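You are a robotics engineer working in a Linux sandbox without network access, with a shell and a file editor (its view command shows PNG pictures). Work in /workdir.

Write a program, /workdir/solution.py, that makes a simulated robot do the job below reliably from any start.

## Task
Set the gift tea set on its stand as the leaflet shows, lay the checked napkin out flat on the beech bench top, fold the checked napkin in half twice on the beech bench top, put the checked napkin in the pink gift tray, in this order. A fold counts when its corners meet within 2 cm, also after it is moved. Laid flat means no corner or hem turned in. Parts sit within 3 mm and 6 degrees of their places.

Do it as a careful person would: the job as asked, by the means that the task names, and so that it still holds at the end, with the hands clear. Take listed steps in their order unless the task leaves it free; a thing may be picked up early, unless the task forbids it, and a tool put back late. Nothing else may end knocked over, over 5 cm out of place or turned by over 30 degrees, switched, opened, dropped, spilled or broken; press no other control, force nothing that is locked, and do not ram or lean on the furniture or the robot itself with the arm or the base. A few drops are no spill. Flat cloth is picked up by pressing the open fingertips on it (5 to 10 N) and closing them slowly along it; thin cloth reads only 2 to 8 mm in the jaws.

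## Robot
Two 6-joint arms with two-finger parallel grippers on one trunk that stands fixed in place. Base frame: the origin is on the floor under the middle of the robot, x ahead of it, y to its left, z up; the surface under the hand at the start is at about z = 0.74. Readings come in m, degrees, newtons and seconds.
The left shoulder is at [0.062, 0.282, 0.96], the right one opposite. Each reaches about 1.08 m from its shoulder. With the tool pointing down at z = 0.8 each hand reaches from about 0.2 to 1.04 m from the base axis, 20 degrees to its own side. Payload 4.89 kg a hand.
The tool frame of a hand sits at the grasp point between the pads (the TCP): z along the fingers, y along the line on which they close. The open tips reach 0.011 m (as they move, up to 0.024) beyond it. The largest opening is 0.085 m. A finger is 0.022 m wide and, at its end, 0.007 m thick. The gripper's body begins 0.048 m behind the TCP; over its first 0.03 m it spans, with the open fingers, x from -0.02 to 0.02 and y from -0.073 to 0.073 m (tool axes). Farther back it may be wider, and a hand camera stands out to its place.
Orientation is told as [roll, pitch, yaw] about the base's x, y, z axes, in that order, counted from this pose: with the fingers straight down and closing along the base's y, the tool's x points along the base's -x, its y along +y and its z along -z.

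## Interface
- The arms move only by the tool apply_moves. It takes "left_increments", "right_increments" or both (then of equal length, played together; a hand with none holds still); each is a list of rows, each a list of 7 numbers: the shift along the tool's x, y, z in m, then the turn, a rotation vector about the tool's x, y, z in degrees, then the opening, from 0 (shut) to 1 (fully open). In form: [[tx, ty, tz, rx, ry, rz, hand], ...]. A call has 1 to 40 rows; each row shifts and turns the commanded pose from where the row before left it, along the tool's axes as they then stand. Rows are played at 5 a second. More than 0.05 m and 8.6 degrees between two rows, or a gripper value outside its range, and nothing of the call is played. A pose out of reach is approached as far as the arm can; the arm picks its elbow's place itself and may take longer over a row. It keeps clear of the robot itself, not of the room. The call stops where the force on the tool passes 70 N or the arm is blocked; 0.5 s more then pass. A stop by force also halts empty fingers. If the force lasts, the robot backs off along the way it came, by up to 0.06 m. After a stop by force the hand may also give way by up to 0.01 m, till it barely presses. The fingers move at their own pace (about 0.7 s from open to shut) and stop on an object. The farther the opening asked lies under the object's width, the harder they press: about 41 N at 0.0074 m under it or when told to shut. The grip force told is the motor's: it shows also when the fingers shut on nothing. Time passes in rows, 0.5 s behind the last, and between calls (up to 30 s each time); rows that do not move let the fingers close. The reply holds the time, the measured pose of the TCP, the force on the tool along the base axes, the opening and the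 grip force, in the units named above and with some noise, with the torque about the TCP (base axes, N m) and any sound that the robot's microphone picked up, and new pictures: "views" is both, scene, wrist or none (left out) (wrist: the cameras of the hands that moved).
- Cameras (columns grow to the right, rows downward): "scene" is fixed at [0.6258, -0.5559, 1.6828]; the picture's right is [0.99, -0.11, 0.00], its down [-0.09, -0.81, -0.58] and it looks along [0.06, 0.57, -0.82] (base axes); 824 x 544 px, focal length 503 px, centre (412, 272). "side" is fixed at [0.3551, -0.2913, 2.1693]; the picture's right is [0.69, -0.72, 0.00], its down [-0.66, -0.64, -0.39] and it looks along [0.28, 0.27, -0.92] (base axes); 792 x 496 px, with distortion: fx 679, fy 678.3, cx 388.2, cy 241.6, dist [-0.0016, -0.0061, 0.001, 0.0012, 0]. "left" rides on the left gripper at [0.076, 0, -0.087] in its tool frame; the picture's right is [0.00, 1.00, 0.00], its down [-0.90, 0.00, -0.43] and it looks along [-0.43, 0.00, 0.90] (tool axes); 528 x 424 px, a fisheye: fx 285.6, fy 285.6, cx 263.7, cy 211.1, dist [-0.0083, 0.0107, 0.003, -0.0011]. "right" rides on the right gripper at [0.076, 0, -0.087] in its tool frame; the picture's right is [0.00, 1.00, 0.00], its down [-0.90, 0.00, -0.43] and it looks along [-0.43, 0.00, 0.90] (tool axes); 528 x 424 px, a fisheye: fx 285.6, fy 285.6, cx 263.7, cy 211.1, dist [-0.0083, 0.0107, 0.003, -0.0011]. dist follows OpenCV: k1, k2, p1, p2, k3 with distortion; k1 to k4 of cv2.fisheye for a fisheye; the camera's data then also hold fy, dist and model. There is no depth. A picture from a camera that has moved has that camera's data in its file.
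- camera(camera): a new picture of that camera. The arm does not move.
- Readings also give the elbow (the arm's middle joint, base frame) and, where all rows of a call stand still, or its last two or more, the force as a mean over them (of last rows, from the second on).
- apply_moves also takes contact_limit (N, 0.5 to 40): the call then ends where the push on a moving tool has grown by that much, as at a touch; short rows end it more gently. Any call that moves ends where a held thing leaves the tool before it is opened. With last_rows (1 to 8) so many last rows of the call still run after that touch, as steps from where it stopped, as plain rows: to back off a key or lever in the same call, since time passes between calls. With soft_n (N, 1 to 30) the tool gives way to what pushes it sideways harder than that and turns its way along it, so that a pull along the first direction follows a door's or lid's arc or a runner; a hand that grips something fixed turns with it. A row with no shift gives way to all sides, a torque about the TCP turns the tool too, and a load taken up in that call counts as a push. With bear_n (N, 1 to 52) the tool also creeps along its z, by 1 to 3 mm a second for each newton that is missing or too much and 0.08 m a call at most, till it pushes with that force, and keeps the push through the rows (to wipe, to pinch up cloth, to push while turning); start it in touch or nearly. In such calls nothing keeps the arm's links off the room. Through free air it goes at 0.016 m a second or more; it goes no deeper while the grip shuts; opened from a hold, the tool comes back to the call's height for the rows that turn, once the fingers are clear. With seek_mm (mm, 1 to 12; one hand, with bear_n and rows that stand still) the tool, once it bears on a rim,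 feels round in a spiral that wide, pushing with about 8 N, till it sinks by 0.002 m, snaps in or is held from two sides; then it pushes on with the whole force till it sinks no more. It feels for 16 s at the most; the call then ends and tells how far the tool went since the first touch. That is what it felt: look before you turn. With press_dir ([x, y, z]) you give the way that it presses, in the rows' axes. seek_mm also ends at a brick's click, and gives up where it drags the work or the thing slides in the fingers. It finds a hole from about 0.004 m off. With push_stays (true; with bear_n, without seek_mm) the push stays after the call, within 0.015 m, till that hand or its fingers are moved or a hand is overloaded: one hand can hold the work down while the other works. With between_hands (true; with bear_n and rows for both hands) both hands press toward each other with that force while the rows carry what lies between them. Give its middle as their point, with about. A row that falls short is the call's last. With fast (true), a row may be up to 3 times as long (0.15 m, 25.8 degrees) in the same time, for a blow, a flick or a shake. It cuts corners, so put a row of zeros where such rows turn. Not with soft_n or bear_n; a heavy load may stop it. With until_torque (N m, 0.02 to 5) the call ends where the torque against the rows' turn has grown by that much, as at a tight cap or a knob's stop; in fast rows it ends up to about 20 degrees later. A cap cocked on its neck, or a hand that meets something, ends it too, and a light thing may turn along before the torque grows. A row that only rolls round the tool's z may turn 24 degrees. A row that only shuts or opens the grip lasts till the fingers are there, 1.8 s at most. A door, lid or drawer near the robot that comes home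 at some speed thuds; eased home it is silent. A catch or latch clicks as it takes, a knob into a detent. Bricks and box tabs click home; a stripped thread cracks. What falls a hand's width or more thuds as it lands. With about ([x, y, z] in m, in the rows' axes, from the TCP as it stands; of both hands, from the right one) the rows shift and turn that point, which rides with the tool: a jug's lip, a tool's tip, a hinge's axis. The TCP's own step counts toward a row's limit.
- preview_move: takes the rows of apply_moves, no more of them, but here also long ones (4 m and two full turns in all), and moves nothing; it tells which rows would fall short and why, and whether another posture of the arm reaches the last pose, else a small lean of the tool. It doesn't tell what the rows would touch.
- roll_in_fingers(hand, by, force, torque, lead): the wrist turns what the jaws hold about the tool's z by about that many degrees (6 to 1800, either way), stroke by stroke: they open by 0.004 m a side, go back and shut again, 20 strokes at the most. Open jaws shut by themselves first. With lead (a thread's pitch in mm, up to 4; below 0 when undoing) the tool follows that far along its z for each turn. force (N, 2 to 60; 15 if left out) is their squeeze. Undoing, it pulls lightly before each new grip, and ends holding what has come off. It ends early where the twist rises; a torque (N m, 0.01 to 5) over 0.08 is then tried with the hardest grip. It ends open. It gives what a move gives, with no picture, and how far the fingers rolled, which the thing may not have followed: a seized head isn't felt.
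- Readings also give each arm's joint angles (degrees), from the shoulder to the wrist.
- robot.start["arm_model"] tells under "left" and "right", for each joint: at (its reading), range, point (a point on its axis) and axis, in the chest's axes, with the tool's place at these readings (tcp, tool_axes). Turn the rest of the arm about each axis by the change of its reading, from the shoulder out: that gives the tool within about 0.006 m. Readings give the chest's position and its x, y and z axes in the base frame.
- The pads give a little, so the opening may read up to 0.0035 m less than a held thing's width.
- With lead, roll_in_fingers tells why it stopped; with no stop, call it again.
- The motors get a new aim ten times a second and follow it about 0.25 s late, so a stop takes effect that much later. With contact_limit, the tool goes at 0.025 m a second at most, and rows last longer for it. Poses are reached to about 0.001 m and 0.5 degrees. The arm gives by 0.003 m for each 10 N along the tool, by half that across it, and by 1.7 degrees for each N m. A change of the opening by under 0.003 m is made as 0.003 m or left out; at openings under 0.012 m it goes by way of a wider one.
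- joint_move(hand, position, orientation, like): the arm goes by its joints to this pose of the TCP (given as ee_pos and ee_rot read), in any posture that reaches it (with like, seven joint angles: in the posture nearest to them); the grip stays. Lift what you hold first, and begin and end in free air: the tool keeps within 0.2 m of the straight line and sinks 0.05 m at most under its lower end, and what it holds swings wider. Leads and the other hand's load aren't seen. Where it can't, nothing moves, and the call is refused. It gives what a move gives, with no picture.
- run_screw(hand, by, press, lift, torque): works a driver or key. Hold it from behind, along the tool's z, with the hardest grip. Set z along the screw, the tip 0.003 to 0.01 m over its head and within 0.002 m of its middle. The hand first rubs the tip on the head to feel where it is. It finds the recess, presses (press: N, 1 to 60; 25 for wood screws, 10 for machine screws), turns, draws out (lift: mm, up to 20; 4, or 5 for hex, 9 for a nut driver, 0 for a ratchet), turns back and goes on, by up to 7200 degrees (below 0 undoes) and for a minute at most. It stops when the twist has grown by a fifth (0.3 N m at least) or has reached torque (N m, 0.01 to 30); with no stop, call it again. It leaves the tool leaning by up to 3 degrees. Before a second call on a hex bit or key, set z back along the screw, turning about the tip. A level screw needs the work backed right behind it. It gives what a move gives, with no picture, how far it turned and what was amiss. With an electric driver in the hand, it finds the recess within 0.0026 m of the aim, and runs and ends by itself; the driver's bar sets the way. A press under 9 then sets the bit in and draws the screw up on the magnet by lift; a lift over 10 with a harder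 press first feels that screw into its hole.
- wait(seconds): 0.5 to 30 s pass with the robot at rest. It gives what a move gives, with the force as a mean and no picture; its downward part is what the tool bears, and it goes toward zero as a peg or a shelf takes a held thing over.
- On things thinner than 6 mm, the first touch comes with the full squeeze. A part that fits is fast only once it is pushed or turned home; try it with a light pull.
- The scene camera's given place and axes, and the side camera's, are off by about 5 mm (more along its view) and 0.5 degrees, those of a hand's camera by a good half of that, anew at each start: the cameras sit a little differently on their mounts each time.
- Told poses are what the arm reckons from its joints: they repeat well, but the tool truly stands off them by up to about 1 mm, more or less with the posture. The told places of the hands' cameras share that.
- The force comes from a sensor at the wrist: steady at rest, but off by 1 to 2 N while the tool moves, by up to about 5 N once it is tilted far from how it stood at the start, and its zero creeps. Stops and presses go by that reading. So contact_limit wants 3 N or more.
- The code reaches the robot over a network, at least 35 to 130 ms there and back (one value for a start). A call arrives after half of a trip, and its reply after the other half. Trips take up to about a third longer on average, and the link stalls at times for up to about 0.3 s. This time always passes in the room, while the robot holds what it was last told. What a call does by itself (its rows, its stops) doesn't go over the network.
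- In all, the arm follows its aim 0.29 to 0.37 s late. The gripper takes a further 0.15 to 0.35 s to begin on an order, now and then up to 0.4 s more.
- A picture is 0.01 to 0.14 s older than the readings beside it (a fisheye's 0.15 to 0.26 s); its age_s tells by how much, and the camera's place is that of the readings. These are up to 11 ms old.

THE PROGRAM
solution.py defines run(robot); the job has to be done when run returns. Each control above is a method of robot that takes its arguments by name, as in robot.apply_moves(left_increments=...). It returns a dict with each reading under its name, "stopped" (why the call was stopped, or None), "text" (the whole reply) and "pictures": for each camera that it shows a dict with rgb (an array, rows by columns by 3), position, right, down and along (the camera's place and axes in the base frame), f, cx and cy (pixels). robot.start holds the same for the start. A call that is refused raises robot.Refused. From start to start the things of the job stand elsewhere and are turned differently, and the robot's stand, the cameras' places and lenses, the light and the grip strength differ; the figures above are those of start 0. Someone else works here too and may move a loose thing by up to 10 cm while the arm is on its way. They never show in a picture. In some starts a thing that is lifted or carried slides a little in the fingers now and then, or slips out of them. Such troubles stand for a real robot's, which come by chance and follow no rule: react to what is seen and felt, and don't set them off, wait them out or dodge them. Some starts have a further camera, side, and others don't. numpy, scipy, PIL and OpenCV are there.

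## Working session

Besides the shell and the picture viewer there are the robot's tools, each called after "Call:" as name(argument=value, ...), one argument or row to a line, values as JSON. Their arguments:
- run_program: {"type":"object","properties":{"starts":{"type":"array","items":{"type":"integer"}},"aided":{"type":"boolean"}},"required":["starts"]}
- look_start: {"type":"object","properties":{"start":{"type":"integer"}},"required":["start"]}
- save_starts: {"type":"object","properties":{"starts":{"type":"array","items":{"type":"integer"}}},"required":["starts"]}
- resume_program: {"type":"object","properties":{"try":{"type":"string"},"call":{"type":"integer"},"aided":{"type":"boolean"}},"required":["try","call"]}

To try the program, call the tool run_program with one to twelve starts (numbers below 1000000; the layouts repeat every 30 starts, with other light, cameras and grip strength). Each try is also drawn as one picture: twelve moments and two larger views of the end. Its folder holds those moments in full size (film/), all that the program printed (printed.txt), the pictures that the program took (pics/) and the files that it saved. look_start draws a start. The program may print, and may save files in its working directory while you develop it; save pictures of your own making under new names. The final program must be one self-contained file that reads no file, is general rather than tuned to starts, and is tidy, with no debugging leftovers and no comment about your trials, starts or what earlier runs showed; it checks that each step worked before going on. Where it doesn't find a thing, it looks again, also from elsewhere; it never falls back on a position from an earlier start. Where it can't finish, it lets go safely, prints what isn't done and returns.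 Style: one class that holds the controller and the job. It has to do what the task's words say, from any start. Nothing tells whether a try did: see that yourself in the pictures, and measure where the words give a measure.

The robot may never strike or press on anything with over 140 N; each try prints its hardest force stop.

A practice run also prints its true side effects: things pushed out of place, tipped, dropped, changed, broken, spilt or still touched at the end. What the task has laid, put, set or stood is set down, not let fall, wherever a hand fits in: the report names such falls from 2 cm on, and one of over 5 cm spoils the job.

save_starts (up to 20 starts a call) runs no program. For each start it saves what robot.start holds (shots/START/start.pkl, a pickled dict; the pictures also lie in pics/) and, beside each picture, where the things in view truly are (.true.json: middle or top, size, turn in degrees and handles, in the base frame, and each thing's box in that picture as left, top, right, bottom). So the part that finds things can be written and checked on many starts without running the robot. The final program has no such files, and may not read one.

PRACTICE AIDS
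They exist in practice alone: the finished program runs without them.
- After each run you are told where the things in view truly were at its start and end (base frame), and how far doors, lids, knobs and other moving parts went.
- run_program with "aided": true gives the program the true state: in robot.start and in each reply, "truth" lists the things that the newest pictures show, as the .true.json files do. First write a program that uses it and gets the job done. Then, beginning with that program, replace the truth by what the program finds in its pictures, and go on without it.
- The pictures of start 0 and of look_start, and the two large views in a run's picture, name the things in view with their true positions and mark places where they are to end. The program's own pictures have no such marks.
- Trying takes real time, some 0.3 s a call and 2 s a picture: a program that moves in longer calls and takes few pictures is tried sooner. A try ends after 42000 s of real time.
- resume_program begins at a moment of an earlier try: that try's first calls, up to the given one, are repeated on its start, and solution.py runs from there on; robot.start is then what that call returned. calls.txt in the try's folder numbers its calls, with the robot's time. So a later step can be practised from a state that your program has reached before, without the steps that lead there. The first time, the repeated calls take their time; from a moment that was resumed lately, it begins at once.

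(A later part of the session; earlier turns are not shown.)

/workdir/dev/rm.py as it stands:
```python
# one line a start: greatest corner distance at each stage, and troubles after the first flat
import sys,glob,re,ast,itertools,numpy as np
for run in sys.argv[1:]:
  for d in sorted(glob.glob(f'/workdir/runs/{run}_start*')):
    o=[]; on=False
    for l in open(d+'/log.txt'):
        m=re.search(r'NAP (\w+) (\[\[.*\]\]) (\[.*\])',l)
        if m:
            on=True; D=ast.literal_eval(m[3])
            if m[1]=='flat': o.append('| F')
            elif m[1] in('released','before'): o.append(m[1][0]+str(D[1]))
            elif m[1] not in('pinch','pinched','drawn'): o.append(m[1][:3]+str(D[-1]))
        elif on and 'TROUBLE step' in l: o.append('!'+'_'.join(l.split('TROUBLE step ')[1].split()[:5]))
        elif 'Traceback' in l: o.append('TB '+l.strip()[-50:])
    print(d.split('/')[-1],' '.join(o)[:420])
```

Call:
run_program(
  starts=[1,3,4,6,9,11,14,16,19,20,25,27],
  aided=true,
)

```text
start 1: the program ran to its end; ended at 913 s after 367 calls; force stops 0; side effects: none; picture: runs/068_start1/film.png
truly, at the start (base frame, m): tea set stand middle [0.547, 0.293, 0.747], turned 83.0 degrees; gift teapot middle [0.774, 0.363, 0.777], turned 89.0 degrees; coiled teapot lid middle [0.743, 0.205, 0.759], turned -92.0 degrees; gift teacup middle [0.796, 0.253, 0.757], turned 79.0 degrees; gift teacup middle [0.678, 0.289, 0.764], turned -92.0 degrees; gift teacup middle [0.758, 0.142, 0.764], turned -68.0 degrees; gift teacup middle [0.674, 0.173, 0.764], turned -92.0 degrees; checked napkin middle [0.656, -0.067, 0.753], its own corners [[0.593, -0.111, 0.744], [0.735, -0.103, 0.742], [0.752, -0.059, 0.741], [0.538, 0.009, 0.741]], 37%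 lying open; beech bench top top [0.83, 0.145, 0.74], turned -90.0 degrees; tray top [0.632, -0.305, 0.744], turned -58.0 degrees; pink gift tray middle [0.632, -0.305, 0.751], turned -58.0 degrees
truly, at the end (base frame, m): tea set stand middle [0.547, 0.293, 0.747], turned 83.0 degrees; gift teapot middle [0.774, 0.363, 0.777], turned 89.0 degrees; coiled teapot lid middle [0.743, 0.205, 0.759], turned -92.0 degrees; gift teacup middle [0.796, 0.253, 0.757], turned 79.0 degrees; gift teacup middle [0.678, 0.289, 0.764], turned -92.0 degrees; gift teacup middle [0.758, 0.142, 0.764], turned -68.0 degrees; gift teacup middle [0.674, 0.173, 0.764], turned -92.0 degrees; checked napkin middle [0.638, -0.302, 0.747], its own corners [[0.553, -0.284, 0.749], [0.55, -0.282, 0.751], [0.552, -0.284, 0.76], [0.555, -0.28, 0.747]], 26% lying open; beech bench top top [0.83, 0.145, 0.74], turned -90.0 degrees; tray top [0.633, -0.304, 0.744], turned -58.0 degrees; pink gift tray middle [0.633, -0.304, 0.751], turned -58.0 degrees; board of tea things middle [0.713, 0.258, 0.746], turned -92.0 degrees

start 3: the program ran to its end; ended at 518 s after 232 calls; force stops 0; side effects: none; picture: runs/068_start3/film.png
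truly, at the start (base frame, m): tea set stand middle [0.435, 0.298, 0.747], turned -100.0 degrees; gift teapot middle [0.568, 0.258, 0.777], turned 143.0 degrees; coiled teapot lid middle [0.67, 0.167, 0.752], turned -143.0 degrees; gift teacup middle [0.584, 0.383, 0.764], turned -90.0 degrees; gift teacup middle [0.584, 0.325, 0.764], turned -90.0 degrees; gift teacup middle [0.679, 0.24, 0.764], turned -71.0 degrees; gift teacup middle [0.556, 0.166, 0.756], turned -141.0 degrees; checked napkin middle [0.624, 0.056, 0.756], its own corners [[0.549, 0.047, 0.741], [0.661, -0.007, 0.741], [0.733, 0.07, 0.741], [0.557, 0.153, 0.741]], 28% lying open; beech bench top top [0.73, 0.195, 0.74], turned -90.0 degrees; tray top [0.536, -0.187, 0.744], turned -66.0 degrees; board of tea things middle [0.62, 0.295, 0.746], turned -90.0 degrees; pink gift tray middle [0.536, -0.187, 0.751], turned -66.0 degrees; tea set leaflet middle [0.948, 0.191, 0.873], turned -86.0 degrees
truly, at the end (base frame, m): tea set stand middle [0.435, 0.298, 0.747], turned -100.0 degrees; gift teapot middle [0.568, 0.258, 0.777], turned 143.0 degrees; coiled teapot lid middle [0.67, 0.167, 0.752], turned -143.0 degrees; gift teacup middle [0.584, 0.383, 0.764], turned -90.0 degrees; gift teacup middle [0.584, 0.325, 0.764], turned -90.0 degrees; gift teacup middle [0.679, 0.24, 0.764], turned -71.0 degrees; gift teacup middle [0.556, 0.166, 0.756], turned -141.0 degrees; checked napkin middle [0.544, -0.179, 0.747], its own corners [[0.461, -0.149, 0.745], [0.459, -0.147, 0.745], [0.459, -0.145, 0.746], [0.462, -0.147, 0.753]], 26% lying open; beech bench top top [0.73, 0.195, 0.74], turned -90.0 degrees; tray top [0.537, -0.183, 0.744], turned -66.0 degrees; board of tea things middle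 [0.62, 0.295, 0.746], turned -90.0 degrees; pink gift tray middle [0.537, -0.183, 0.751], turned -66.0 degrees

start 4: the program ran to its end; ended at 513 s after 235 calls; force stops 0; side effects: none; picture: runs/068_start4/film.png
truly, at the start (base frame, m): tea set stand middle [0.485, 0.252, 0.747], turned 118.0 degrees; gift teapot middle [0.679, 0.384, 0.777], turned 57.0 degrees; coiled teapot lid middle [0.776, 0.316, 0.748], turned 115.0 degrees; gift teacup middle [0.593, 0.487, 0.752], turned -177.0 degrees; gift teacup middle [0.706, 0.474, 0.756], turned 44.0 degrees; gift teacup middle [0.62, 0.27, 0.764], turned -12.0 degrees; gift teacup middle [0.766, 0.24, 0.752], turned 98.0 degrees; checked napkin middle [0.71, 0.069, 0.756], its own corners [[0.611, 0.043, 0.744], [0.758, 0.027, 0.744], [0.8, 0.046, 0.741], [0.634, 0.165, 0.741]], 32% lying open; beech bench top top [0.78, 0.245, 0.74], turned -90.0 degrees; tray top [0.562, -0.121, 0.744], turned -101.0 degrees; pink gift tray middle [0.562, -0.121, 0.751], turned -101.0 degrees; board of tea things middle [0.67, 0.345, 0.746], turned -90.0 degrees; tea set leaflet middle [0.989, 0.289, 0.873], turned -100.0 degrees
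truly, at the end (base frame, m): tea set stand middle [0.485, 0.252, 0.747], turned 118.0 degrees; gift teapot middle [0.679, 0.384, 0.777], turned 57.0 degrees; coiled teapot lid middle [0.776, 0.316, 0.748], turned 115.0 degrees; gift teacup middle [0.593, 0.487, 0.752], turned -177.0 degrees; gift teacup middle [0.706, 0.474, 0.756], turned 44.0 degrees; gift teacup middle [0.62, 0.27, 0.764], turned -12.0 degrees; gift teacup middle [0.766, 0.24, 0.752], turned 98.0 degrees; checked napkin middle [0.563, -0.12, 0.75], its own corners [[0.513, -0.044, 0.747], [0.511, -0.049, 0.748], [0.508, -0.051, 0.75], [0.523, -0.043, 0.745]], 25% lying open; beech bench top top [0.78, 0.245, 0.74], turned -90.0 degrees; tray top [0.562, -0.119, 0.744], turned -101.0 degrees; board of tea things middle [0.67, 0.345, 0.746], turned -90.0 degrees; pink gift tray middle [0.562, -0.119, 0.751], turned -101.0 degrees

start 6: the program ran to its end; ended at 1931 s after 849 calls; force stops 0; side effects: none; picture: runs/068_start6/film.png
truly, at the start (base frame, m): tea set stand middle [0.449, 0.228, 0.747], turned -83.0 degrees; gift teapot middle [0.669, 0.306, 0.777], turned 25.0 degrees; coiled teapot lid middle [0.652, 0.243, 0.759], turned -90.0 degrees; gift teacup middle [0.679, 0.387, 0.764], turned 22.0 degrees; gift teacup middle [0.612, 0.398, 0.764], turned 37.0 degrees; gift teacup middle [0.584, 0.267, 0.764], turned -90.0 degrees; gift teacup middle [0.676, 0.182, 0.764], turned 152.0 degrees; checked napkin middle [0.623, 0.036, 0.759], its own corners [[0.548, 0.037, 0.741], [0.649, -0.01, 0.748], [0.777, 0.048, 0.741], [0.561, 0.136, 0.741]], 32% lying open; beech bench top top [0.73, 0.195, 0.74], turned -90.0 degrees; tray top [0.484, -0.244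, 0.744], turned -76.0 degrees; pink gift tray middle [0.484, -0.244, 0.751], turned -76.0 degrees; board of tea things middle [0.62, 0.295, 0.746], turned -90.0 degrees
truly, at the end (base frame, m): tea set stand middle [0.449, 0.228, 0.747], turned -83.0 degrees; gift teapot middle [0.669, 0.306, 0.777], turned 25.0 degrees; coiled teapot lid middle [0.652, 0.243, 0.759], turned -90.0 degrees; gift teacup middle [0.679, 0.387, 0.764], turned 22.0 degrees; gift teacup middle [0.612, 0.398, 0.764], turned 37.0 degrees; gift teacup middle [0.584, 0.267, 0.764], turned -90.0 degrees; gift teacup middle [0.676, 0.182, 0.764], turned 152.0 degrees; checked napkin middle [0.46, -0.228, 0.748], its own corners [[0.387, -0.172, 0.747], [0.403, -0.189, 0.745], [0.383, -0.177, 0.747], [0.399, -0.181, 0.747]], 27% lying open; beech bench top top [0.73, 0.195, 0.74], turned -90.0 degrees; tray top [0.485, -0.242, 0.744], turned -77.0 degrees; pink gift tray middle [0.485, -0.242, 0.751], turned -77.0 degrees; board of tea things middle [0.62, 0.295, 0.746], turned -90.0 degrees

start 9: the program ran to its end; ended at 482 s after 227 calls; force stops 0; side effects: none; picture: runs/068_start9/film.png
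truly, at the start (base frame, m): tea set stand middle [0.433, 0.153, 0.747], turned 115.0 degrees; gift teapot middle [0.682, 0.272, 0.777], turned 20.0 degrees; coiled teapot lid middle [0.652, 0.143, 0.759], turned -90.0 degrees; gift teacup middle [0.555, 0.306, 0.764], turned -30.0 degrees; gift teacup middle [0.584, 0.225, 0.764], turned -90.0 degrees; gift teacup middle [0.584, 0.167, 0.764], turned -90.0 degrees; gift teacup middle [0.618, 0.065, 0.757], turned 177.0 degrees; checked napkin middle [0.648, -0.046, 0.759], its own corners [[0.584, -0.036, 0.741], [0.679, -0.082, 0.75], [0.748, -0.087, 0.741], [0.585, 0.063, 0.741]], 29% lying open; beech bench top top [0.73, 0.095, 0.74], turned -90.0 degrees; tray top [0.523, -0.307, 0.744], turned -82.0 degrees; board of tea things middle [0.62, 0.195, 0.746], turned -90.0 degrees; pink gift tray middle [0.523, -0.307, 0.751], turned -82.0 degrees; tea set leaflet middle [0.954, 0.068, 0.873], turned -94.0 degrees
truly, at the end (base frame, m): tea set stand middle [0.433, 0.153, 0.747], turned 115.0 degrees; gift teapot middle [0.682, 0.272, 0.777], turned 20.0 degrees; coiled teapot lid middle [0.652, 0.143, 0.759], turned -90.0 degrees; gift teacup middle [0.555, 0.306, 0.764], turned -30.0 degrees; gift teacup middle [0.584, 0.225, 0.764], turned -90.0 degrees; gift teacup middle [0.584, 0.167, 0.764], turned -90.0 degrees; gift teacup middle [0.632, 0.052, 0.751], turned -152.0 degrees; checked napkin middle [0.529, -0.306, 0.749], its own corners [[0.458, -0.255, 0.745], [0.458, -0.246, 0.748], [0.442, -0.255, 0.747], [0.445, -0.258, 0.747]], 27% lying open; beech bench top top [0.73, 0.095, 0.74], turned -90.0 degrees; tray top [0.521, -0.306, 0.744], turned -82.0 degrees; pink gift tray middle [0.521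, -0.306, 0.751], turned -82.0 degrees; board of tea things middle [0.62, 0.195, 0.746], turned -90.0 degrees

start 11: the program ran to its end; ended at 1202 s after 520 calls; force stops 0; side effects: none; picture: runs/068_start11/film.png
truly, at the start (base frame, m): tea set stand middle [0.547, 0.324, 0.747], turned 89.0 degrees; gift teapot middle [0.771, 0.421, 0.777], turned 100.0 degrees; coiled teapot lid middle [0.752, 0.293, 0.759], turned -90.0 degrees; gift teacup middle [0.721, 0.472, 0.756], turned 45.0 degrees; gift teacup middle [0.748, 0.247, 0.764], turned 176.0 degrees; gift teacup middle [0.651, 0.456, 0.764], turned 143.0 degrees; gift teacup middle [0.684, 0.259, 0.764], turned -90.0 degrees; checked napkin middle [0.725, 0.069, 0.757], its own corners [[0.648, 0.063, 0.742], [0.753, 0.003, 0.742], [0.857, 0.048, 0.741], [0.661, 0.177, 0.741]], 31% lying open; beech bench top top [0.83, 0.245, 0.74], turned -90.0 degrees; tray top [0.624, -0.191, 0.744], turned -121.0 degrees; pink gift tray middle [0.624, -0.191, 0.751], turned -121.0 degrees; board of tea things middle [0.72, 0.345, 0.746], turned -90.0 degrees
truly, at the end (base frame, m): tea set stand middle [0.547, 0.324, 0.747], turned 89.0 degrees; gift teapot middle [0.771, 0.421, 0.777], turned 100.0 degrees; coiled teapot lid middle [0.752, 0.293, 0.759], turned -90.0 degrees; gift teacup middle [0.721, 0.472, 0.756], turned 45.0 degrees; gift teacup middle [0.748, 0.247, 0.764], turned 176.0 degrees; gift teacup middle [0.651, 0.456, 0.764], turned 143.0 degrees; gift teacup middle [0.684, 0.259, 0.764], turned -90.0 degrees; checked napkin middle [0.625, -0.166, 0.748], its own corners [[0.6, -0.08, 0.745], [0.595, -0.079, 0.752], [0.596, -0.085, 0.745], [0.605,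 -0.08, 0.745]], 26% lying open; beech bench top top [0.83, 0.245, 0.74], turned -90.0 degrees; tray top [0.624, -0.191, 0.744], turned -121.0 degrees; board of tea things middle [0.72, 0.345, 0.746], turned -90.0 degrees; pink gift tray middle [0.624, -0.191, 0.751], turned -121.0 degrees

start 14: the program ran to its end; ended at 1126 s after 506 calls; force stops 0; side effects: none; picture: runs/068_start14/film.png
truly, at the start (base frame, m): tea set stand middle [0.451, 0.361, 0.747], turned -94.0 degrees; gift teapot middle [0.616, 0.373, 0.777], turned -64.0 degrees; coiled teapot lid middle [0.652, 0.293, 0.759], turned -90.0 degrees; gift teacup middle [0.558, 0.474, 0.756], turned 46.0 degrees; gift teacup middle [0.672, 0.244, 0.764], turned 33.0 degrees; gift teacup middle [0.538, 0.298, 0.758], turned -44.0 degrees; gift teacup middle [0.638, 0.474, 0.756], turned 50.0 degrees; checked napkin middle [0.566, 0.039, 0.757], its own corners [[0.507, 0.049, 0.741], [0.598, 0.01, 0.743], [0.658, 0.002, 0.741], [0.49, 0.145, 0.741]], 32% lying open; beech bench top top [0.73, 0.245, 0.74], turned -90.0 degrees; tray top [0.541, -0.222, 0.744], turned -89.0 degrees; pink gift tray middle [0.541, -0.222, 0.751], turned -89.0 degrees; board of tea things middle [0.62, 0.345, 0.746], turned -90.0 degrees
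truly, at the end (base frame, m): tea set stand middle [0.451, 0.361, 0.747], turned -94.0 degrees; gift teapot middle [0.616, 0.373, 0.777], turned -64.0 degrees; coiled teapot lid middle [0.652, 0.293, 0.759], turned -90.0 degrees; gift teacup middle [0.558, 0.474, 0.756], turned 46.0 degrees; gift teacup middle [0.672, 0.244, 0.764], turned 33.0 degrees; gift teacup middle [0.538, 0.298, 0.758], turned -44.0 degrees; gift teacup middle [0.638, 0.474, 0.756], turned 50.0 degrees; checked napkin middle [0.546, -0.218, 0.748], its own corners [[0.479, -0.158, 0.747], [0.486, -0.16, 0.747], [0.477, -0.16, 0.757], [0.49, -0.156, 0.745]], 26% lying open; beech bench top top [0.73, 0.245, 0.74], turned -90.0 degrees; tray top [0.541, -0.222, 0.744], turned -89.0 degrees; board of tea things middle [0.62, 0.345, 0.746], turned -90.0 degrees; pink gift tray middle [0.541, -0.222, 0.751], turned -89.0 degrees

start 16: the program ran to its end; ended at 1298 s after 583 calls; force stops 0; side effects: none; picture: runs/068_start16/film.png
truly, at the start (base frame, m): tea set stand middle [0.399, 0.324, 0.747], turned -88.0 degrees; gift teapot middle [0.614, 0.462, 0.777], turned 117.0 degrees; coiled teapot lid middle [0.602, 0.293, 0.759], turned -90.0 degrees; gift teacup middle [0.584, 0.338, 0.764], turned -24.0 degrees; gift teacup middle [0.622, 0.202, 0.752], turned 9.0 degrees; gift teacup middle [0.488, 0.369, 0.758], turned -50.0 degrees; gift teacup middle [0.486, 0.228, 0.756], turned 150.0 degrees; checked napkin middle [0.603, 0.081, 0.758], its own corners [[0.526, 0.101, 0.747], [0.627, 0.052, 0.747], [0.699, 0.033, 0.741], [0.562, 0.191, 0.741]], 28% lying open; beech bench top top [0.68, 0.245, 0.74], turned -90.0 degrees; tray top [0.458,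 -0.135, 0.744], turned -114.0 degrees; board of tea things middle [0.57, 0.345, 0.746], turned -90.0 degrees; tea set leaflet middle [0.849, 0.24, 0.873], turned -79.0 degrees; pink gift tray middle [0.458, -0.135, 0.751], turned -114.0 degrees
truly, at the end (base frame, m): tea set stand middle [0.399, 0.324, 0.747], turned -88.0 degrees; gift teapot middle [0.614, 0.462, 0.777], turned 117.0 degrees; coiled teapot lid middle [0.602, 0.293, 0.759], turned -90.0 degrees; gift teacup middle [0.584, 0.338, 0.764], turned -24.0 degrees; gift teacup middle [0.622, 0.202, 0.752], turned 9.0 degrees; gift teacup middle [0.488, 0.369, 0.758], turned -50.0 degrees; gift teacup middle [0.486, 0.228, 0.756], turned 150.0 degrees; checked napkin middle [0.462, -0.138, 0.747], its own corners [[0.43, -0.054, 0.748], [0.429, -0.053, 0.749], [0.426, -0.056, 0.749], [0.434, -0.056, 0.745]], 26% lying open; beech bench top top [0.68, 0.245, 0.74], turned -90.0 degrees; tray top [0.459, -0.136, 0.744], turned -113.0 degrees; board of tea things middle [0.57, 0.345, 0.746], turned -90.0 degrees; pink gift tray middle [0.459, -0.136, 0.751], turned -113.0 degrees

start 19: the program ran to its end; ended at 642 s after 300 calls; force stops 0; side effects: none; picture: runs/068_start19/film.png
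truly, at the start (base frame, m): tea set stand middle [0.37, 0.16, 0.747], turned -87.0 degrees; gift teapot middle [0.672, 0.07, 0.756], turned 71.0 degrees; coiled teapot lid middle [0.602, 0.143, 0.759], turned -90.0 degrees; gift teacup middle [0.601, 0.212, 0.764], turned -160.0 degrees; gift teacup middle [0.533, 0.206, 0.764], turned -1.0 degrees; gift teacup middle [0.651, 0.316, 0.758], turned -141.0 degrees; gift teacup middle [0.534, 0.142, 0.764], turned -44.0 degrees; checked napkin middle [0.527, -0.059, 0.76], its own corners [[0.471, -0.066, 0.741], [0.57, -0.075, 0.741], [0.639, -0.041, 0.741], [0.446, 0.038, 0.741]], 28% lying open; beech bench top top [0.68, 0.095, 0.74], turned -90.0 degrees; tray top [0.482, -0.384, 0.744], turned -82.0 degrees; board of tea things middle [0.57, 0.195, 0.746], turned -90.0 degrees; tea set leaflet middle [0.872, 0.0, 0.873], turned -104.0 degrees; pink gift tray middle [0.482, -0.384, 0.751], turned -82.0 degrees
truly, at the end (base frame, m): tea set stand middle [0.37, 0.16, 0.747], turned -87.0 degrees; gift teapot middle [0.672, 0.07, 0.756], turned 71.0 degrees; coiled teapot lid middle [0.602, 0.143, 0.759], turned -90.0 degrees; gift teacup middle [0.601, 0.212, 0.764], turned -160.0 degrees; gift teacup middle [0.533, 0.206, 0.764], turned -1.0 degrees; gift teacup middle [0.651, 0.316, 0.758], turned -141.0 degrees; gift teacup middle [0.534, 0.142, 0.764], turned -44.0 degrees; checked napkin middle [0.486, -0.386, 0.747], its own corners [[0.413, -0.334, 0.746], [0.413, -0.331, 0.75], [0.412, -0.337, 0.753], [0.417, -0.331, 0.745]], 26% lying open; beech bench top top [0.68, 0.095, 0.74], turned -90.0 degrees; tray top [0.482, -0.384, 0.744], turned -82.0 degrees; pink gift tray middle [0.482, -0.384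, 0.751], turned -82.0 degrees; board of tea things middle [0.57, 0.195, 0.746], turned -90.0 degrees

start 20: the program ran to its end; ended at 584 s after 268 calls; force stops 0; side effects: none; picture: runs/068_start20/film.png
truly, at the start (base frame, m): tea set stand middle [0.458, 0.328, 0.747], turned -87.0 degrees; gift teapot middle [0.738, 0.288, 0.76], turned 87.0 degrees; coiled teapot lid middle [0.663, 0.191, 0.759], turned -86.0 degrees; gift teacup middle [0.614, 0.327, 0.764], turned 114.0 degrees; gift teacup middle [0.562, 0.287, 0.764], turned -66.0 degrees; gift teacup middle [0.614, 0.201, 0.764], turned 175.0 degrees; gift teacup middle [0.572, 0.124, 0.764], turned 140.0 degrees; checked napkin middle [0.558, -0.032, 0.757], its own corners [[0.489, -0.031, 0.741], [0.582, -0.063, 0.746], [0.638, -0.058, 0.741], [0.493, 0.08, 0.741]], 29% lying open; beech bench top top [0.73, 0.145, 0.74], turned -90.0 degrees; tray top [0.558, -0.318, 0.744], turned -87.0 degrees; board of tea things middle [0.627, 0.24, 0.746], turned -86.0 degrees; pink gift tray middle [0.558, -0.318, 0.751], turned -87.0 degrees; tea set leaflet middle [0.908, 0.074, 0.873], turned -105.0 degrees
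truly, at the end (base frame, m): tea set stand middle [0.458, 0.328, 0.747], turned -87.0 degrees; gift teapot middle [0.738, 0.288, 0.76], turned 87.0 degrees; coiled teapot lid middle [0.663, 0.191, 0.759], turned -86.0 degrees; gift teacup middle [0.614, 0.327, 0.764], turned 114.0 degrees; gift teacup middle [0.562, 0.287, 0.764], turned -66.0 degrees; gift teacup middle [0.614, 0.201, 0.764], turned 175.0 degrees; gift teacup middle [0.572, 0.124, 0.764], turned 140.0 degrees; checked napkin middle [0.568, -0.323, 0.747], its own corners [[0.5, -0.265, 0.745], [0.502, -0.261, 0.745], [0.499, -0.265, 0.745], [0.508, -0.26, 0.745]], 26% lying open; beech bench top top [0.73, 0.145, 0.74], turned -90.0 degrees; tray top [0.56, -0.319, 0.744], turned -87.0 degrees; pink gift tray middle [0.56, -0.319, 0.751], turned -87.0 degrees; board of tea things middle [0.627, 0.24, 0.746], turned -86.0 degrees

start 25: the program ran to its end; ended at 597 s after 267 calls; force stops 0; side effects: none; picture: runs/068_start25/film.png
truly, at the start (base frame, m): tea set stand middle [0.497, 0.329, 0.747], turned -74.0 degrees; gift teapot middle [0.717, 0.409, 0.777], turned -6.0 degrees; coiled teapot lid middle [0.702, 0.343, 0.759], turned -90.0 degrees; gift teacup middle [0.733, 0.521, 0.758], turned -39.0 degrees; gift teacup middle [0.634, 0.425, 0.764], turned -90.0 degrees; gift teacup middle [0.634, 0.367, 0.764], turned -90.0 degrees; gift teacup middle [0.587, 0.485, 0.757], turned -62.0 degrees; checked napkin middle [0.652, 0.143, 0.757], its own corners [[0.586, 0.147, 0.741], [0.7, 0.094, 0.744], [0.76, 0.119, 0.741], [0.587, 0.24, 0.741]], 29% lying open; beech bench top top [0.78, 0.295, 0.74], turned -90.0 degrees; tray top [0.589, -0.106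, 0.744], turned -98.0 degrees; pink gift tray middle [0.589, -0.106, 0.751], turned -98.0 degrees; board of tea things middle [0.67, 0.395, 0.746], turned -90.0 degrees
truly, at the end (base frame, m): tea set stand middle [0.497, 0.329, 0.747], turned -74.0 degrees; gift teapot middle [0.717, 0.409, 0.777], turned -6.0 degrees; coiled teapot lid middle [0.702, 0.343, 0.759], turned -90.0 degrees; gift teacup middle [0.733, 0.521, 0.758], turned -39.0 degrees; gift teacup middle [0.634, 0.425, 0.764], turned -90.0 degrees; gift teacup middle [0.634, 0.367, 0.764], turned -90.0 degrees; gift teacup middle [0.587, 0.485, 0.757], turned -62.0 degrees; checked napkin middle [0.593, -0.105, 0.749], its own corners [[0.541, -0.032, 0.745], [0.552, -0.03, 0.745], [0.534, -0.037, 0.75], [0.538, -0.034, 0.745]], 26% lying open; beech bench top top [0.78, 0.295, 0.74], turned -90.0 degrees; tray top [0.59, -0.105, 0.744], turned -98.0 degrees; board of tea things middle [0.67, 0.395, 0.746], turned -90.0 degrees

start 27: the program ran to its end; ended at 4776 s after 2235 calls; force stops 1, the hardest at 106 N; side effects: ts tray was pushed out of place; ts napkin is still touched; picture: runs/068_start27/film.png
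truly, at the start (base frame, m): tea set stand middle [0.408, 0.178, 0.747], turned -90.0 degrees; gift teapot middle [0.626, 0.315, 0.777], turned 117.0 degrees; coiled teapot lid middle [0.602, 0.193, 0.759], turned -90.0 degrees; gift teacup middle [0.487, 0.215, 0.756], turned -168.0 degrees; gift teacup middle [0.564, 0.24, 0.764], turned 144.0 degrees; gift teacup middle [0.653, 0.205, 0.757], turned -101.0 degrees; gift teacup middle [0.532, 0.148, 0.764], turned -123.0 degrees; checked napkin middle [0.472, -0.029, 0.757], its own corners [[0.416, -0.048, 0.741], [0.518, -0.054, 0.743], [0.573, -0.01, 0.741], [0.384, 0.059, 0.741]], 29% lying open; beech bench top top [0.68, 0.145, 0.74], turned -90.0 degrees; tray top [0.428, -0.291, 0.744], turned -84.0 degrees; board of tea things middle [0.57, 0.245, 0.746], turned -90.0 degrees; pink gift tray middle [0.428, -0.291, 0.751], turned -84.0 degrees; tea set leaflet middle [0.864, 0.136, 0.873], turned -75.0 degrees
truly, at the end (base frame, m): tea set stand middle [0.408, 0.178, 0.747], turned -90.0 degrees; gift teapot middle [0.626, 0.315, 0.777], turned 117.0 degrees; coiled teapot lid middle [0.602, 0.193, 0.759], turned -90.0 degrees; gift teacup middle [0.487, 0.215, 0.756], turned -168.0 degrees; gift teacup middle [0.564, 0.24, 0.764], turned 144.0 degrees; gift teacup middle [0.653, 0.204, 0.757], turned -101.0 degrees; gift teacup middle [0.532, 0.148, 0.764], turned -123.0 degrees; checked napkin middle [0.475, -0.475, 0.766], its own corners [[0.442, -0.504, 0.734], [0.452, -0.416, 0.741], [0.468, -0.468, 0.82], [0.488, -0.465, 0.819]], 17% lying open; beech bench top top [0.68, 0.145, 0.74], turned -90.0 degrees; tray top [0.858, -0.333, 0.744], turned -91.0 degrees; board of tea things middle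 [0.57, 0.245, 0.746], turned -90.0 degrees; pink gift tray middle [0.858, -0.333, 0.751], turned -91.0 degrees
Trouble('the napkin could not be laid flat')
```

```bash
cd /workdir && python3 dev/rm.py 068 | cut -c1-260
```

```text
068_start1 clo402 | F r6 b7 arc11 rel12 smo12 sli13 arc15 loa15 str14 ben13 end14
068_start11 clo394 clo394 | F !1_a_pinch_came_up clo398 clo398 clo398 clo398 | F r19 b14 arc17 rel18 smo16 sli16 arc14 loa15 str13 ben12 end12
068_start14 clo414 | F !1_the_right_hand_fell clo411 clo411 | F r19 b17 arc28 rel20 smo18 sli18 arc21 loa22 str20 ben19 end18
068_start16 clo412 | F !1_the_right_hand_fell clo411 | F r58 !2_the_napkin's_edges_do !2_the_napkin's_edges_do clo404 clo404 | F !1_the_right_hand_fell clo405 | F r18 b12 arc15 rel13 smo10 sli10 arc11 loa11 str10 ben9 end9
068_start19 clo409 clo410 clo409 clo410 clo402 | F r16 b4 arc20 rel16 smo16 sli16 arc13 loa12 str11 ben11 end11
068_start20 clo412 clo412 clo400 | F r26 b3 arc15 rel8 smo9 sli8 arc13 loa13 str13 ben11 end10
068_start25 clo406 clo406 | F r29 b12 arc13 rel15 smo13 sli15 arc21 loa22 str20 ben20 end20
068_start27 clo408 clo406 | F r28 b14 arc21 rel19 smo7 sli6 arc14 loa15 str12 !3_a_move_was_stopped: !3_the_napkin's_edges_do !1_the_napkin_could_not !1_the_napkin_could_not !1_the_napkin_could_not !1_the_napkin_could_not !1_the_napkin_could_not !1_the_napkin_
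068_start3 clo405 | F r19 b13 arc11 rel9 smo9 sli9 arc6 loa6 str5 ben10 end9
068_start4 clo401 clo401 | F r14 b6 arc10 rel8 smo8 sli8 arc19 loa19 str19 ben18 end18
068_start6 clo403 clo404 | F r24 b20 arc23 rel21 smo22 sli23 arc26 loa26 str27 ben23 end23
068_start9 clo408 clo408 clo410 | F r27 b24 arc34 rel19 smo18 sli18 arc21 loa21 str21 ben19 end18
```

```bash
cd /workdir && cat src/g_fold.py src/h_job.py
```

```text
    # ------------------------------------------------------------------ folding the napkin

    def fold_arc(self, hand, start, a, b, end):
        """Poses that carry a pinched point in an arc from a to b."""
        arc = np.radians(np.linspace(0, 180, 9)[1:])
        points = [level(a + (b - a) * (1 - np.cos(t)) / 2, BENCH + 0.008 + 0.32 * np.linalg.norm(b - a) * np.sin(t)) for t in arc]
        return [self.touching(point, pose[1]) for point, pose in zip(points, between(hand, start, end, np.minimum(arc / 2.7, 1)))]

    def landing_ways(self, hand, point, out, outer):
        """Costs and poses of a hand that leans out over the point with that finger (1 or -1) below."""
        ways = [(2 * (45 - lean) + abs(tilt), self.touching(point, turn(out, tilt) @ tool(outer * np.cross(UP, out), out, lean)))
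                for lean in (45, 32, 20) for tilt in (0, 15, -15, 30, -30)]
        return [(cost, pose) for cost, pose in ways
                if all(reach(hand, *station[hand]) and self.clear(station) for station in [{hand: pose}, *self.release({hand: pose})])]

    def plan_fold(self, points):
        """Grips and stations that carry the first two corners over onto the opposite ones; or None.

        The parts in the fingers unroll onto these corners; the pinches draw the napkin a little toward themselves."""
        hands = ("left", "right") if points[0, 1] > points[1, 1] else ("right", "left")
        spots, targets = ([self.corner_of(points, i) for i in pair] for pair in ((0, 1), (3, 2)))
        held = [level(spot["tip"] + GATHER * spot["inward"], BENCH + 0.012) for spot in spots]
        landings = [level(target["tip"] + (GATHER - 0.004) * target["inward"] + 0.005 * unit(points[0] - points[3]), BENCH + 0.008)
                    for target in targets]
        plans = []
        for fingers in itertools.product((1, -1), repeat=2):
            starts = [[(4 * angle(axes[:, 2], -UP), self.touching(point, axes)) for axes in self.pinch_ways(hand, spot, (0, 15, -15, 30, -30))
                       if finger * axes[:, 1] @ spot["inward"] > 0] for hand, spot, point, finger in zip(hands, spots, held, fingers)]
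            ends = [self.landing_ways(hand, point, -target["inward"], finger)
                    for hand, target, point, finger in zip(hands, targets, landings, fingers)]
            starts, ends = (sorted(((a[0] + b[0], dict(zip(hands, (a[1], b[1])))) for a, b in itertools.product(*ways)),
                                   key=lambda pair: pair[0]) for ways in (starts, ends))
            starts = itertools.islice((pair for pair in starts if self.free(pair[1])), 6)
            ends = itertools.islice((pair for pair in ends if all(map(self.free, [pair[1], *self.release(pair[1])]))), 5)
            plans += [(a[0] + b[0], a[1], b[1]) for a, b in itertools.product(starts, ends)]
        for cost, start, end in sorted(plans, key=lambda plan: plan[0]):
            arcs = [self.fold_arc(hand, start[hand], a, b, end[hand]) for hand, a, b in zip(hands, held, landings)]
            stations = [start, *(dict(zip(hands, pair)) for pair in zip(*arcs))]
            if (all(abs(turns(hand, start[hand], end[hand])[1]) < 150 for hand in SIDE)
                    and self.carriable([*stations, *self.release(end), stations[4]])):
                self.log('plan',round(cost),[(h,round(angle(start[h][1][:,2],-UP)),round(angle(end[h][1][:,2],-UP))) for h in hands])
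                self.cost=cost
                return {hand: (spot, start[hand][1]) for hand, spot in zip(hands, spots)}, stations
        return None

    def see_folded(self, sides, slack, close=False):
        """The folded napkin's figure, the edge with the first fold first; it must have about these sides."""
        shape = self.quadrangle(self.see_napkin())
        if shape:
            first = np.argmax((shape["points"] + np.roll(shape["points"], -1, 0)) @ self.spine)
            points = np.roll(shape["points"], -first, 0)
            shape = self.see_closely(points, (points[:2] + points[:1:-1]) / 2) if close else {key: np.roll(shape[key], -first, 0) for key in shape}
        self.log('folded',shape and (shape['sides'],shape['lack'],np.round(shape['bay'],4)))
        if not shape or np.abs(shape["sides"] - NAPKIN * np.tile(sides, 2)).max() > slack:
            raise Trouble("the napkin's edges do not meet")
        return shape

    @staticmethod
    def right_first(points):
        """Corners of the folded napkin (the first fold's ends first) in the order: right loose, right, left, left loose."""
        return points[[2, 1, 0, 3] if points[1, 1] < points[0, 1] else [3, 0, 1, 2]]

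    def fold_first(self):
        """Lays the napkin out and folds it in half, if possible toward the robot."""
        points = self.lay_out()
        self.log('flat',points); self.frame=None; self.nap('flat')
        for corners in sorted((np.roll(points, -edge, 0) for edge in range(4)), key=lambda c: (c[3] - c[0])[0])[::3]:
            plan = self.plan_fold(corners)
            if plan:
                break
        else:
            raise Trouble("the arms do not reach for the first fold")
        grips, stations = plan
        self.pinch(grips, exact=True)
        self.follow(stations, 0.02)
        self.let_go(stations[-1], stations[4])
        self.nap('released')
        self.napkin, self.spine = (corners.mean(0) + corners[2:].mean(0)) / 2, unit(corners[0] - corners[3])

    def shove(self, point, direction, goal, goal_direction):
        """Presses the open fingertips on the folded napkin and slides it along the bench with them."""
        ways = []
        for side, lean in itertools.product((1, -1), (0, 15, -15)):
            start, end = (self.touching(level(p, BENCH + 0.005), tool(side * d, d, lean), 1.0) for p, d in ((point, direction), (goal, goal_direction)))
            stations = [{"right": pose} for pose in (self.aloft(start, BENCH + 0.05), start, end, self.aloft(end, BENCH + 0.05))]
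            if self.carriable(stations) and self.clear(stations[1], 1.0) and self.clear(stations[2], 1.0):
                ways.append((self.effort("right", start) + 10 * abs(lean), stations))
        if not ways:
            raise Trouble("the arm does not reach to slide the napkin")
        above, start, end, _ = (station["right"] for station in min(ways, key=lambda way: way[0])[1])
        self.travel({"right": above}, 1.0, BENCH + 0.05)
        self.go("right", self.to(*start, rows=3))
        self.go("right", self.to(rows=8), self.to(*end), self.to(rows=2), step=0.012, degrees=2, bear_n=4)
        self.go("right", self.to(self.pose("right")[0] + 0.05 * UP, rows=4))

    def slide_to_edge(self, shape, x, overhang):
        """Slides the folded napkin to that x, till its right end hangs over the bench's edge.

        Returns the point where that end is to be taken, the length beyond it, the way to the left end, and that end."""
        points, edge = self.right_first(shape["points"]), self.right_edge - 0.011
        length = np.linalg.norm(points[2:].mean(0) - points[:2].mean(0))
        goal = np.array([x, edge + 0.065 - overhang, BENCH])
        for _ in range(3):
            along = unit(points[2:].sum(0) - points[:2].sum(0))
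            self.park("left")
            self.shove(points[2:].mean(0) - (length - 0.065) * along, along, goal, heading(90))
            self.napkin = goal + (length / 2 - 0.065) * heading(90)
            points = self.right_first(self.see_folded(((length - 0.04) / NAPKIN, 0.5), 0.04, close=length > 0.2)["points"])
            along = unit(points[2:].sum(0) - points[:2].sum(0))
            far_end = points[3] + VARIANT.get('share',0.45) * (points[2] - points[3])
            on_bench = (far_end[1] - edge + 0.004) / along[1]
            self.log('depth',length-on_bench,length,along)
            self.frame=(points[3],unit(points[3]-points[0]),unit(points[2]-points[3])); self.nap('before' if length>0.2 else 'slid')
            if abs(length - on_bench + 0.005 - overhang) < 0.005:
                return level(far_end - on_bench * along, BENCH + 0.002), length - on_bench, along, far_end
        raise Trouble("the napkin could not be slid over the edge")

    @staticmethod
    def leaning(point, along, side, pitch, opening=0.0):
        """Station of the right hand with its lower fingertip at the point, leaning by pitch toward along."""
        axes = tool(side * np.cross(UP, along), along, pitch)
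        return {"right": (point - tip_reach(opening) * axes[:, 2] + opening * JAWS / 2 * np.sign(axes[2, 1]) * axes[:, 1], axes)}

    def carry_from_edge(self, grip, along, path, pitches, back):
        """Takes the overhanging end by its faces, carries it along the path (point, direction, share of the pitching) and lets go."""
        for final, first, side in itertools.product(pitches, (-72, -62), (1, -1)):
            scoop = [self.leaning(grip - out * along + z * UP, along, side, first, opening) for out, z, opening in
                     ((0.06, 0.1, 0.8), (0.06, -0.042, 0.8), (0, -0.042, 0.8), (0, -0.012, 0.8), (0, -0.002, 0.4), (0, 0, 0))]
            stations = [self.leaning(point, way, side, first + share * (final - first)) for point, way, share in path]
            leaving = self.release(stations[-1], back)
            if self.carriable(scoop + stations + leaving) and all(self.clear(station, tray=False) for station in stations + leaving):
                self.log('turning',first,final,side)
                break
        else:
            raise Trouble("the arm does not reach to carry the napkin from the edge")
        self.travel(scoop[0], 0.8)
        self.follow(scoop[1:3], 0.015)
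        self.go("right", *(self.to(*station["right"], opening, 4) for station, opening in zip(scoop[3:], (0.8, 0.4, 0))), self.to(rows=3))
        self.log('edge grip',self.width('right'),self.force('right'))
        if not self.holding("right"):
            raise Trouble("the napkin's end was missed")
        self.follow(stations, 0.02); self.nap('arc')
        self.let_go(stations[-1], leaving[-1], back)

    def smooth(self, floor=0.0, bend=0.0):
        """Strokes the twice folded napkin's loose corners down."""
        points = self.right_first(self.see_folded((0.5, 0.5), 0.03)["points"]) if not floor else self.see_folded((0.5, 0.5), 0.03)["points"]
        stack = 3 if not floor else 2 + points[2:, 1].argmax()
        self.settle(points[stack], self.corner_of(points, stack)["inward"], 0.016, 0.007 + floor, bend)

    def fold_second(self):
        """Folds the right end of the once folded napkin onto the left one."""
        V=VARIANT
        self.settle_corners(self.see_folded((1, 0.5), 0.03), (2, 3))
        shape = self.see_folded((1, 0.5), 0.011, close=True)
        grip, depth, along, far_end = self.slide_to_edge(shape, self.napkin[0], 0.022)
        chord = level(far_end - (depth + V.get('short',0.007)) * along, BENCH + 0.013) - grip
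        path = [(grip + chord * (1 - np.cos(t)) / 2 + 0.42 * np.linalg.norm(chord) * np.sin(t) * UP, along, np.interp(t, (0.3, 2.7), (0, 1)))
                for t in np.radians(np.linspace(0, 180, 13)[1:])]
        self.carry_from_edge(grip, along, path, (50, 40, 30), 0.045)
        self.nap('released2')
        self.napkin = far_end - NAPKIN / 4 * along
        self.smooth(); self.nap('smoothed')
        self.look(['right'],self.napkin,0.22,(90,135,45),tilts=(35,25,15))

    def in_tray(self):
        """Whether all of the napkin lies within the tray's walls."""
        border = self.see_napkin()["border"]
        self.see_tray()
        self.log('in tray',np.abs((border - self.tray[0]) @ turn(UP, self.tray[1]))[:, :2].max())
        return np.abs((border - self.tray[0]) @ turn(UP, self.tray[1]))[:, :2].max() < TRAY[0] + 0.003

    def put_in_tray(self):
        """Takes the napkin by its second fold at the bench's edge and draws it over the tray's wall into the tray."""
        shape = self.see_folded((0.5, 0.5), 0.02)
        grip, depth, along, _ = self.slide_to_edge(shape, self.front + 0.11, 0.027)
        self.slide_tray(np.array([self.front + 0.34, self.right_edge + 0.15, BENCH]), 0.0)
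        across = heading(90 + self.tray[1])
        path = [(grip + way * along + z * UP, along, share) for way, z, share in ((0.01, 0.05, 0.3), (0.05, 0.12, 0.7), (0.1, 0.165, 1))]
        path += [(self.tray[0] + way * across + z * UP, across, 1) for way, z in
                 ((0.15, 0.165), (0.15, 0.135), (0.1, 0.115), (0.03, 0.06), (-0.02, 0.028), (depth - NAPKIN / 4, 0.016))]
        self.napkin = self.tray[0]
        self.carry_from_edge(grip, along, path, (-45, -35, -25), 0.03)
        self.nap('loaded')
        self.smooth(0.004); self.nap('stroked')
        self.look(['right'],self.napkin,0.22,(90,135,45),tilts=(35,25,15))
        self.see_folded((0.5, 0.5), 0.02, close=True)
        self.smooth(0.004, 0.011); self.nap('bent')
        if not self.in_tray():
            raise Trouble("the napkin does not lie in the tray")

    # ------------------------------------------------------------------ the job

    def pack_napkin(self):
        """Folds the napkin and puts it into the tray. A step that fails is repeated once; then all is begun anew."""
        steps, done, failures = (self.make_room, self.fold_first, self.fold_second, self.put_in_tray), 0, []
        while done < len(steps):
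            try:
                steps[done]()
                done += 1
            except Trouble as trouble:
                self.log('TROUBLE step',done,trouble)
                self.put_down()
                if len(failures) == 10:
                    raise
                failures.append(done)
                done = 0 if failures[-2:] == [done, done] else done
```

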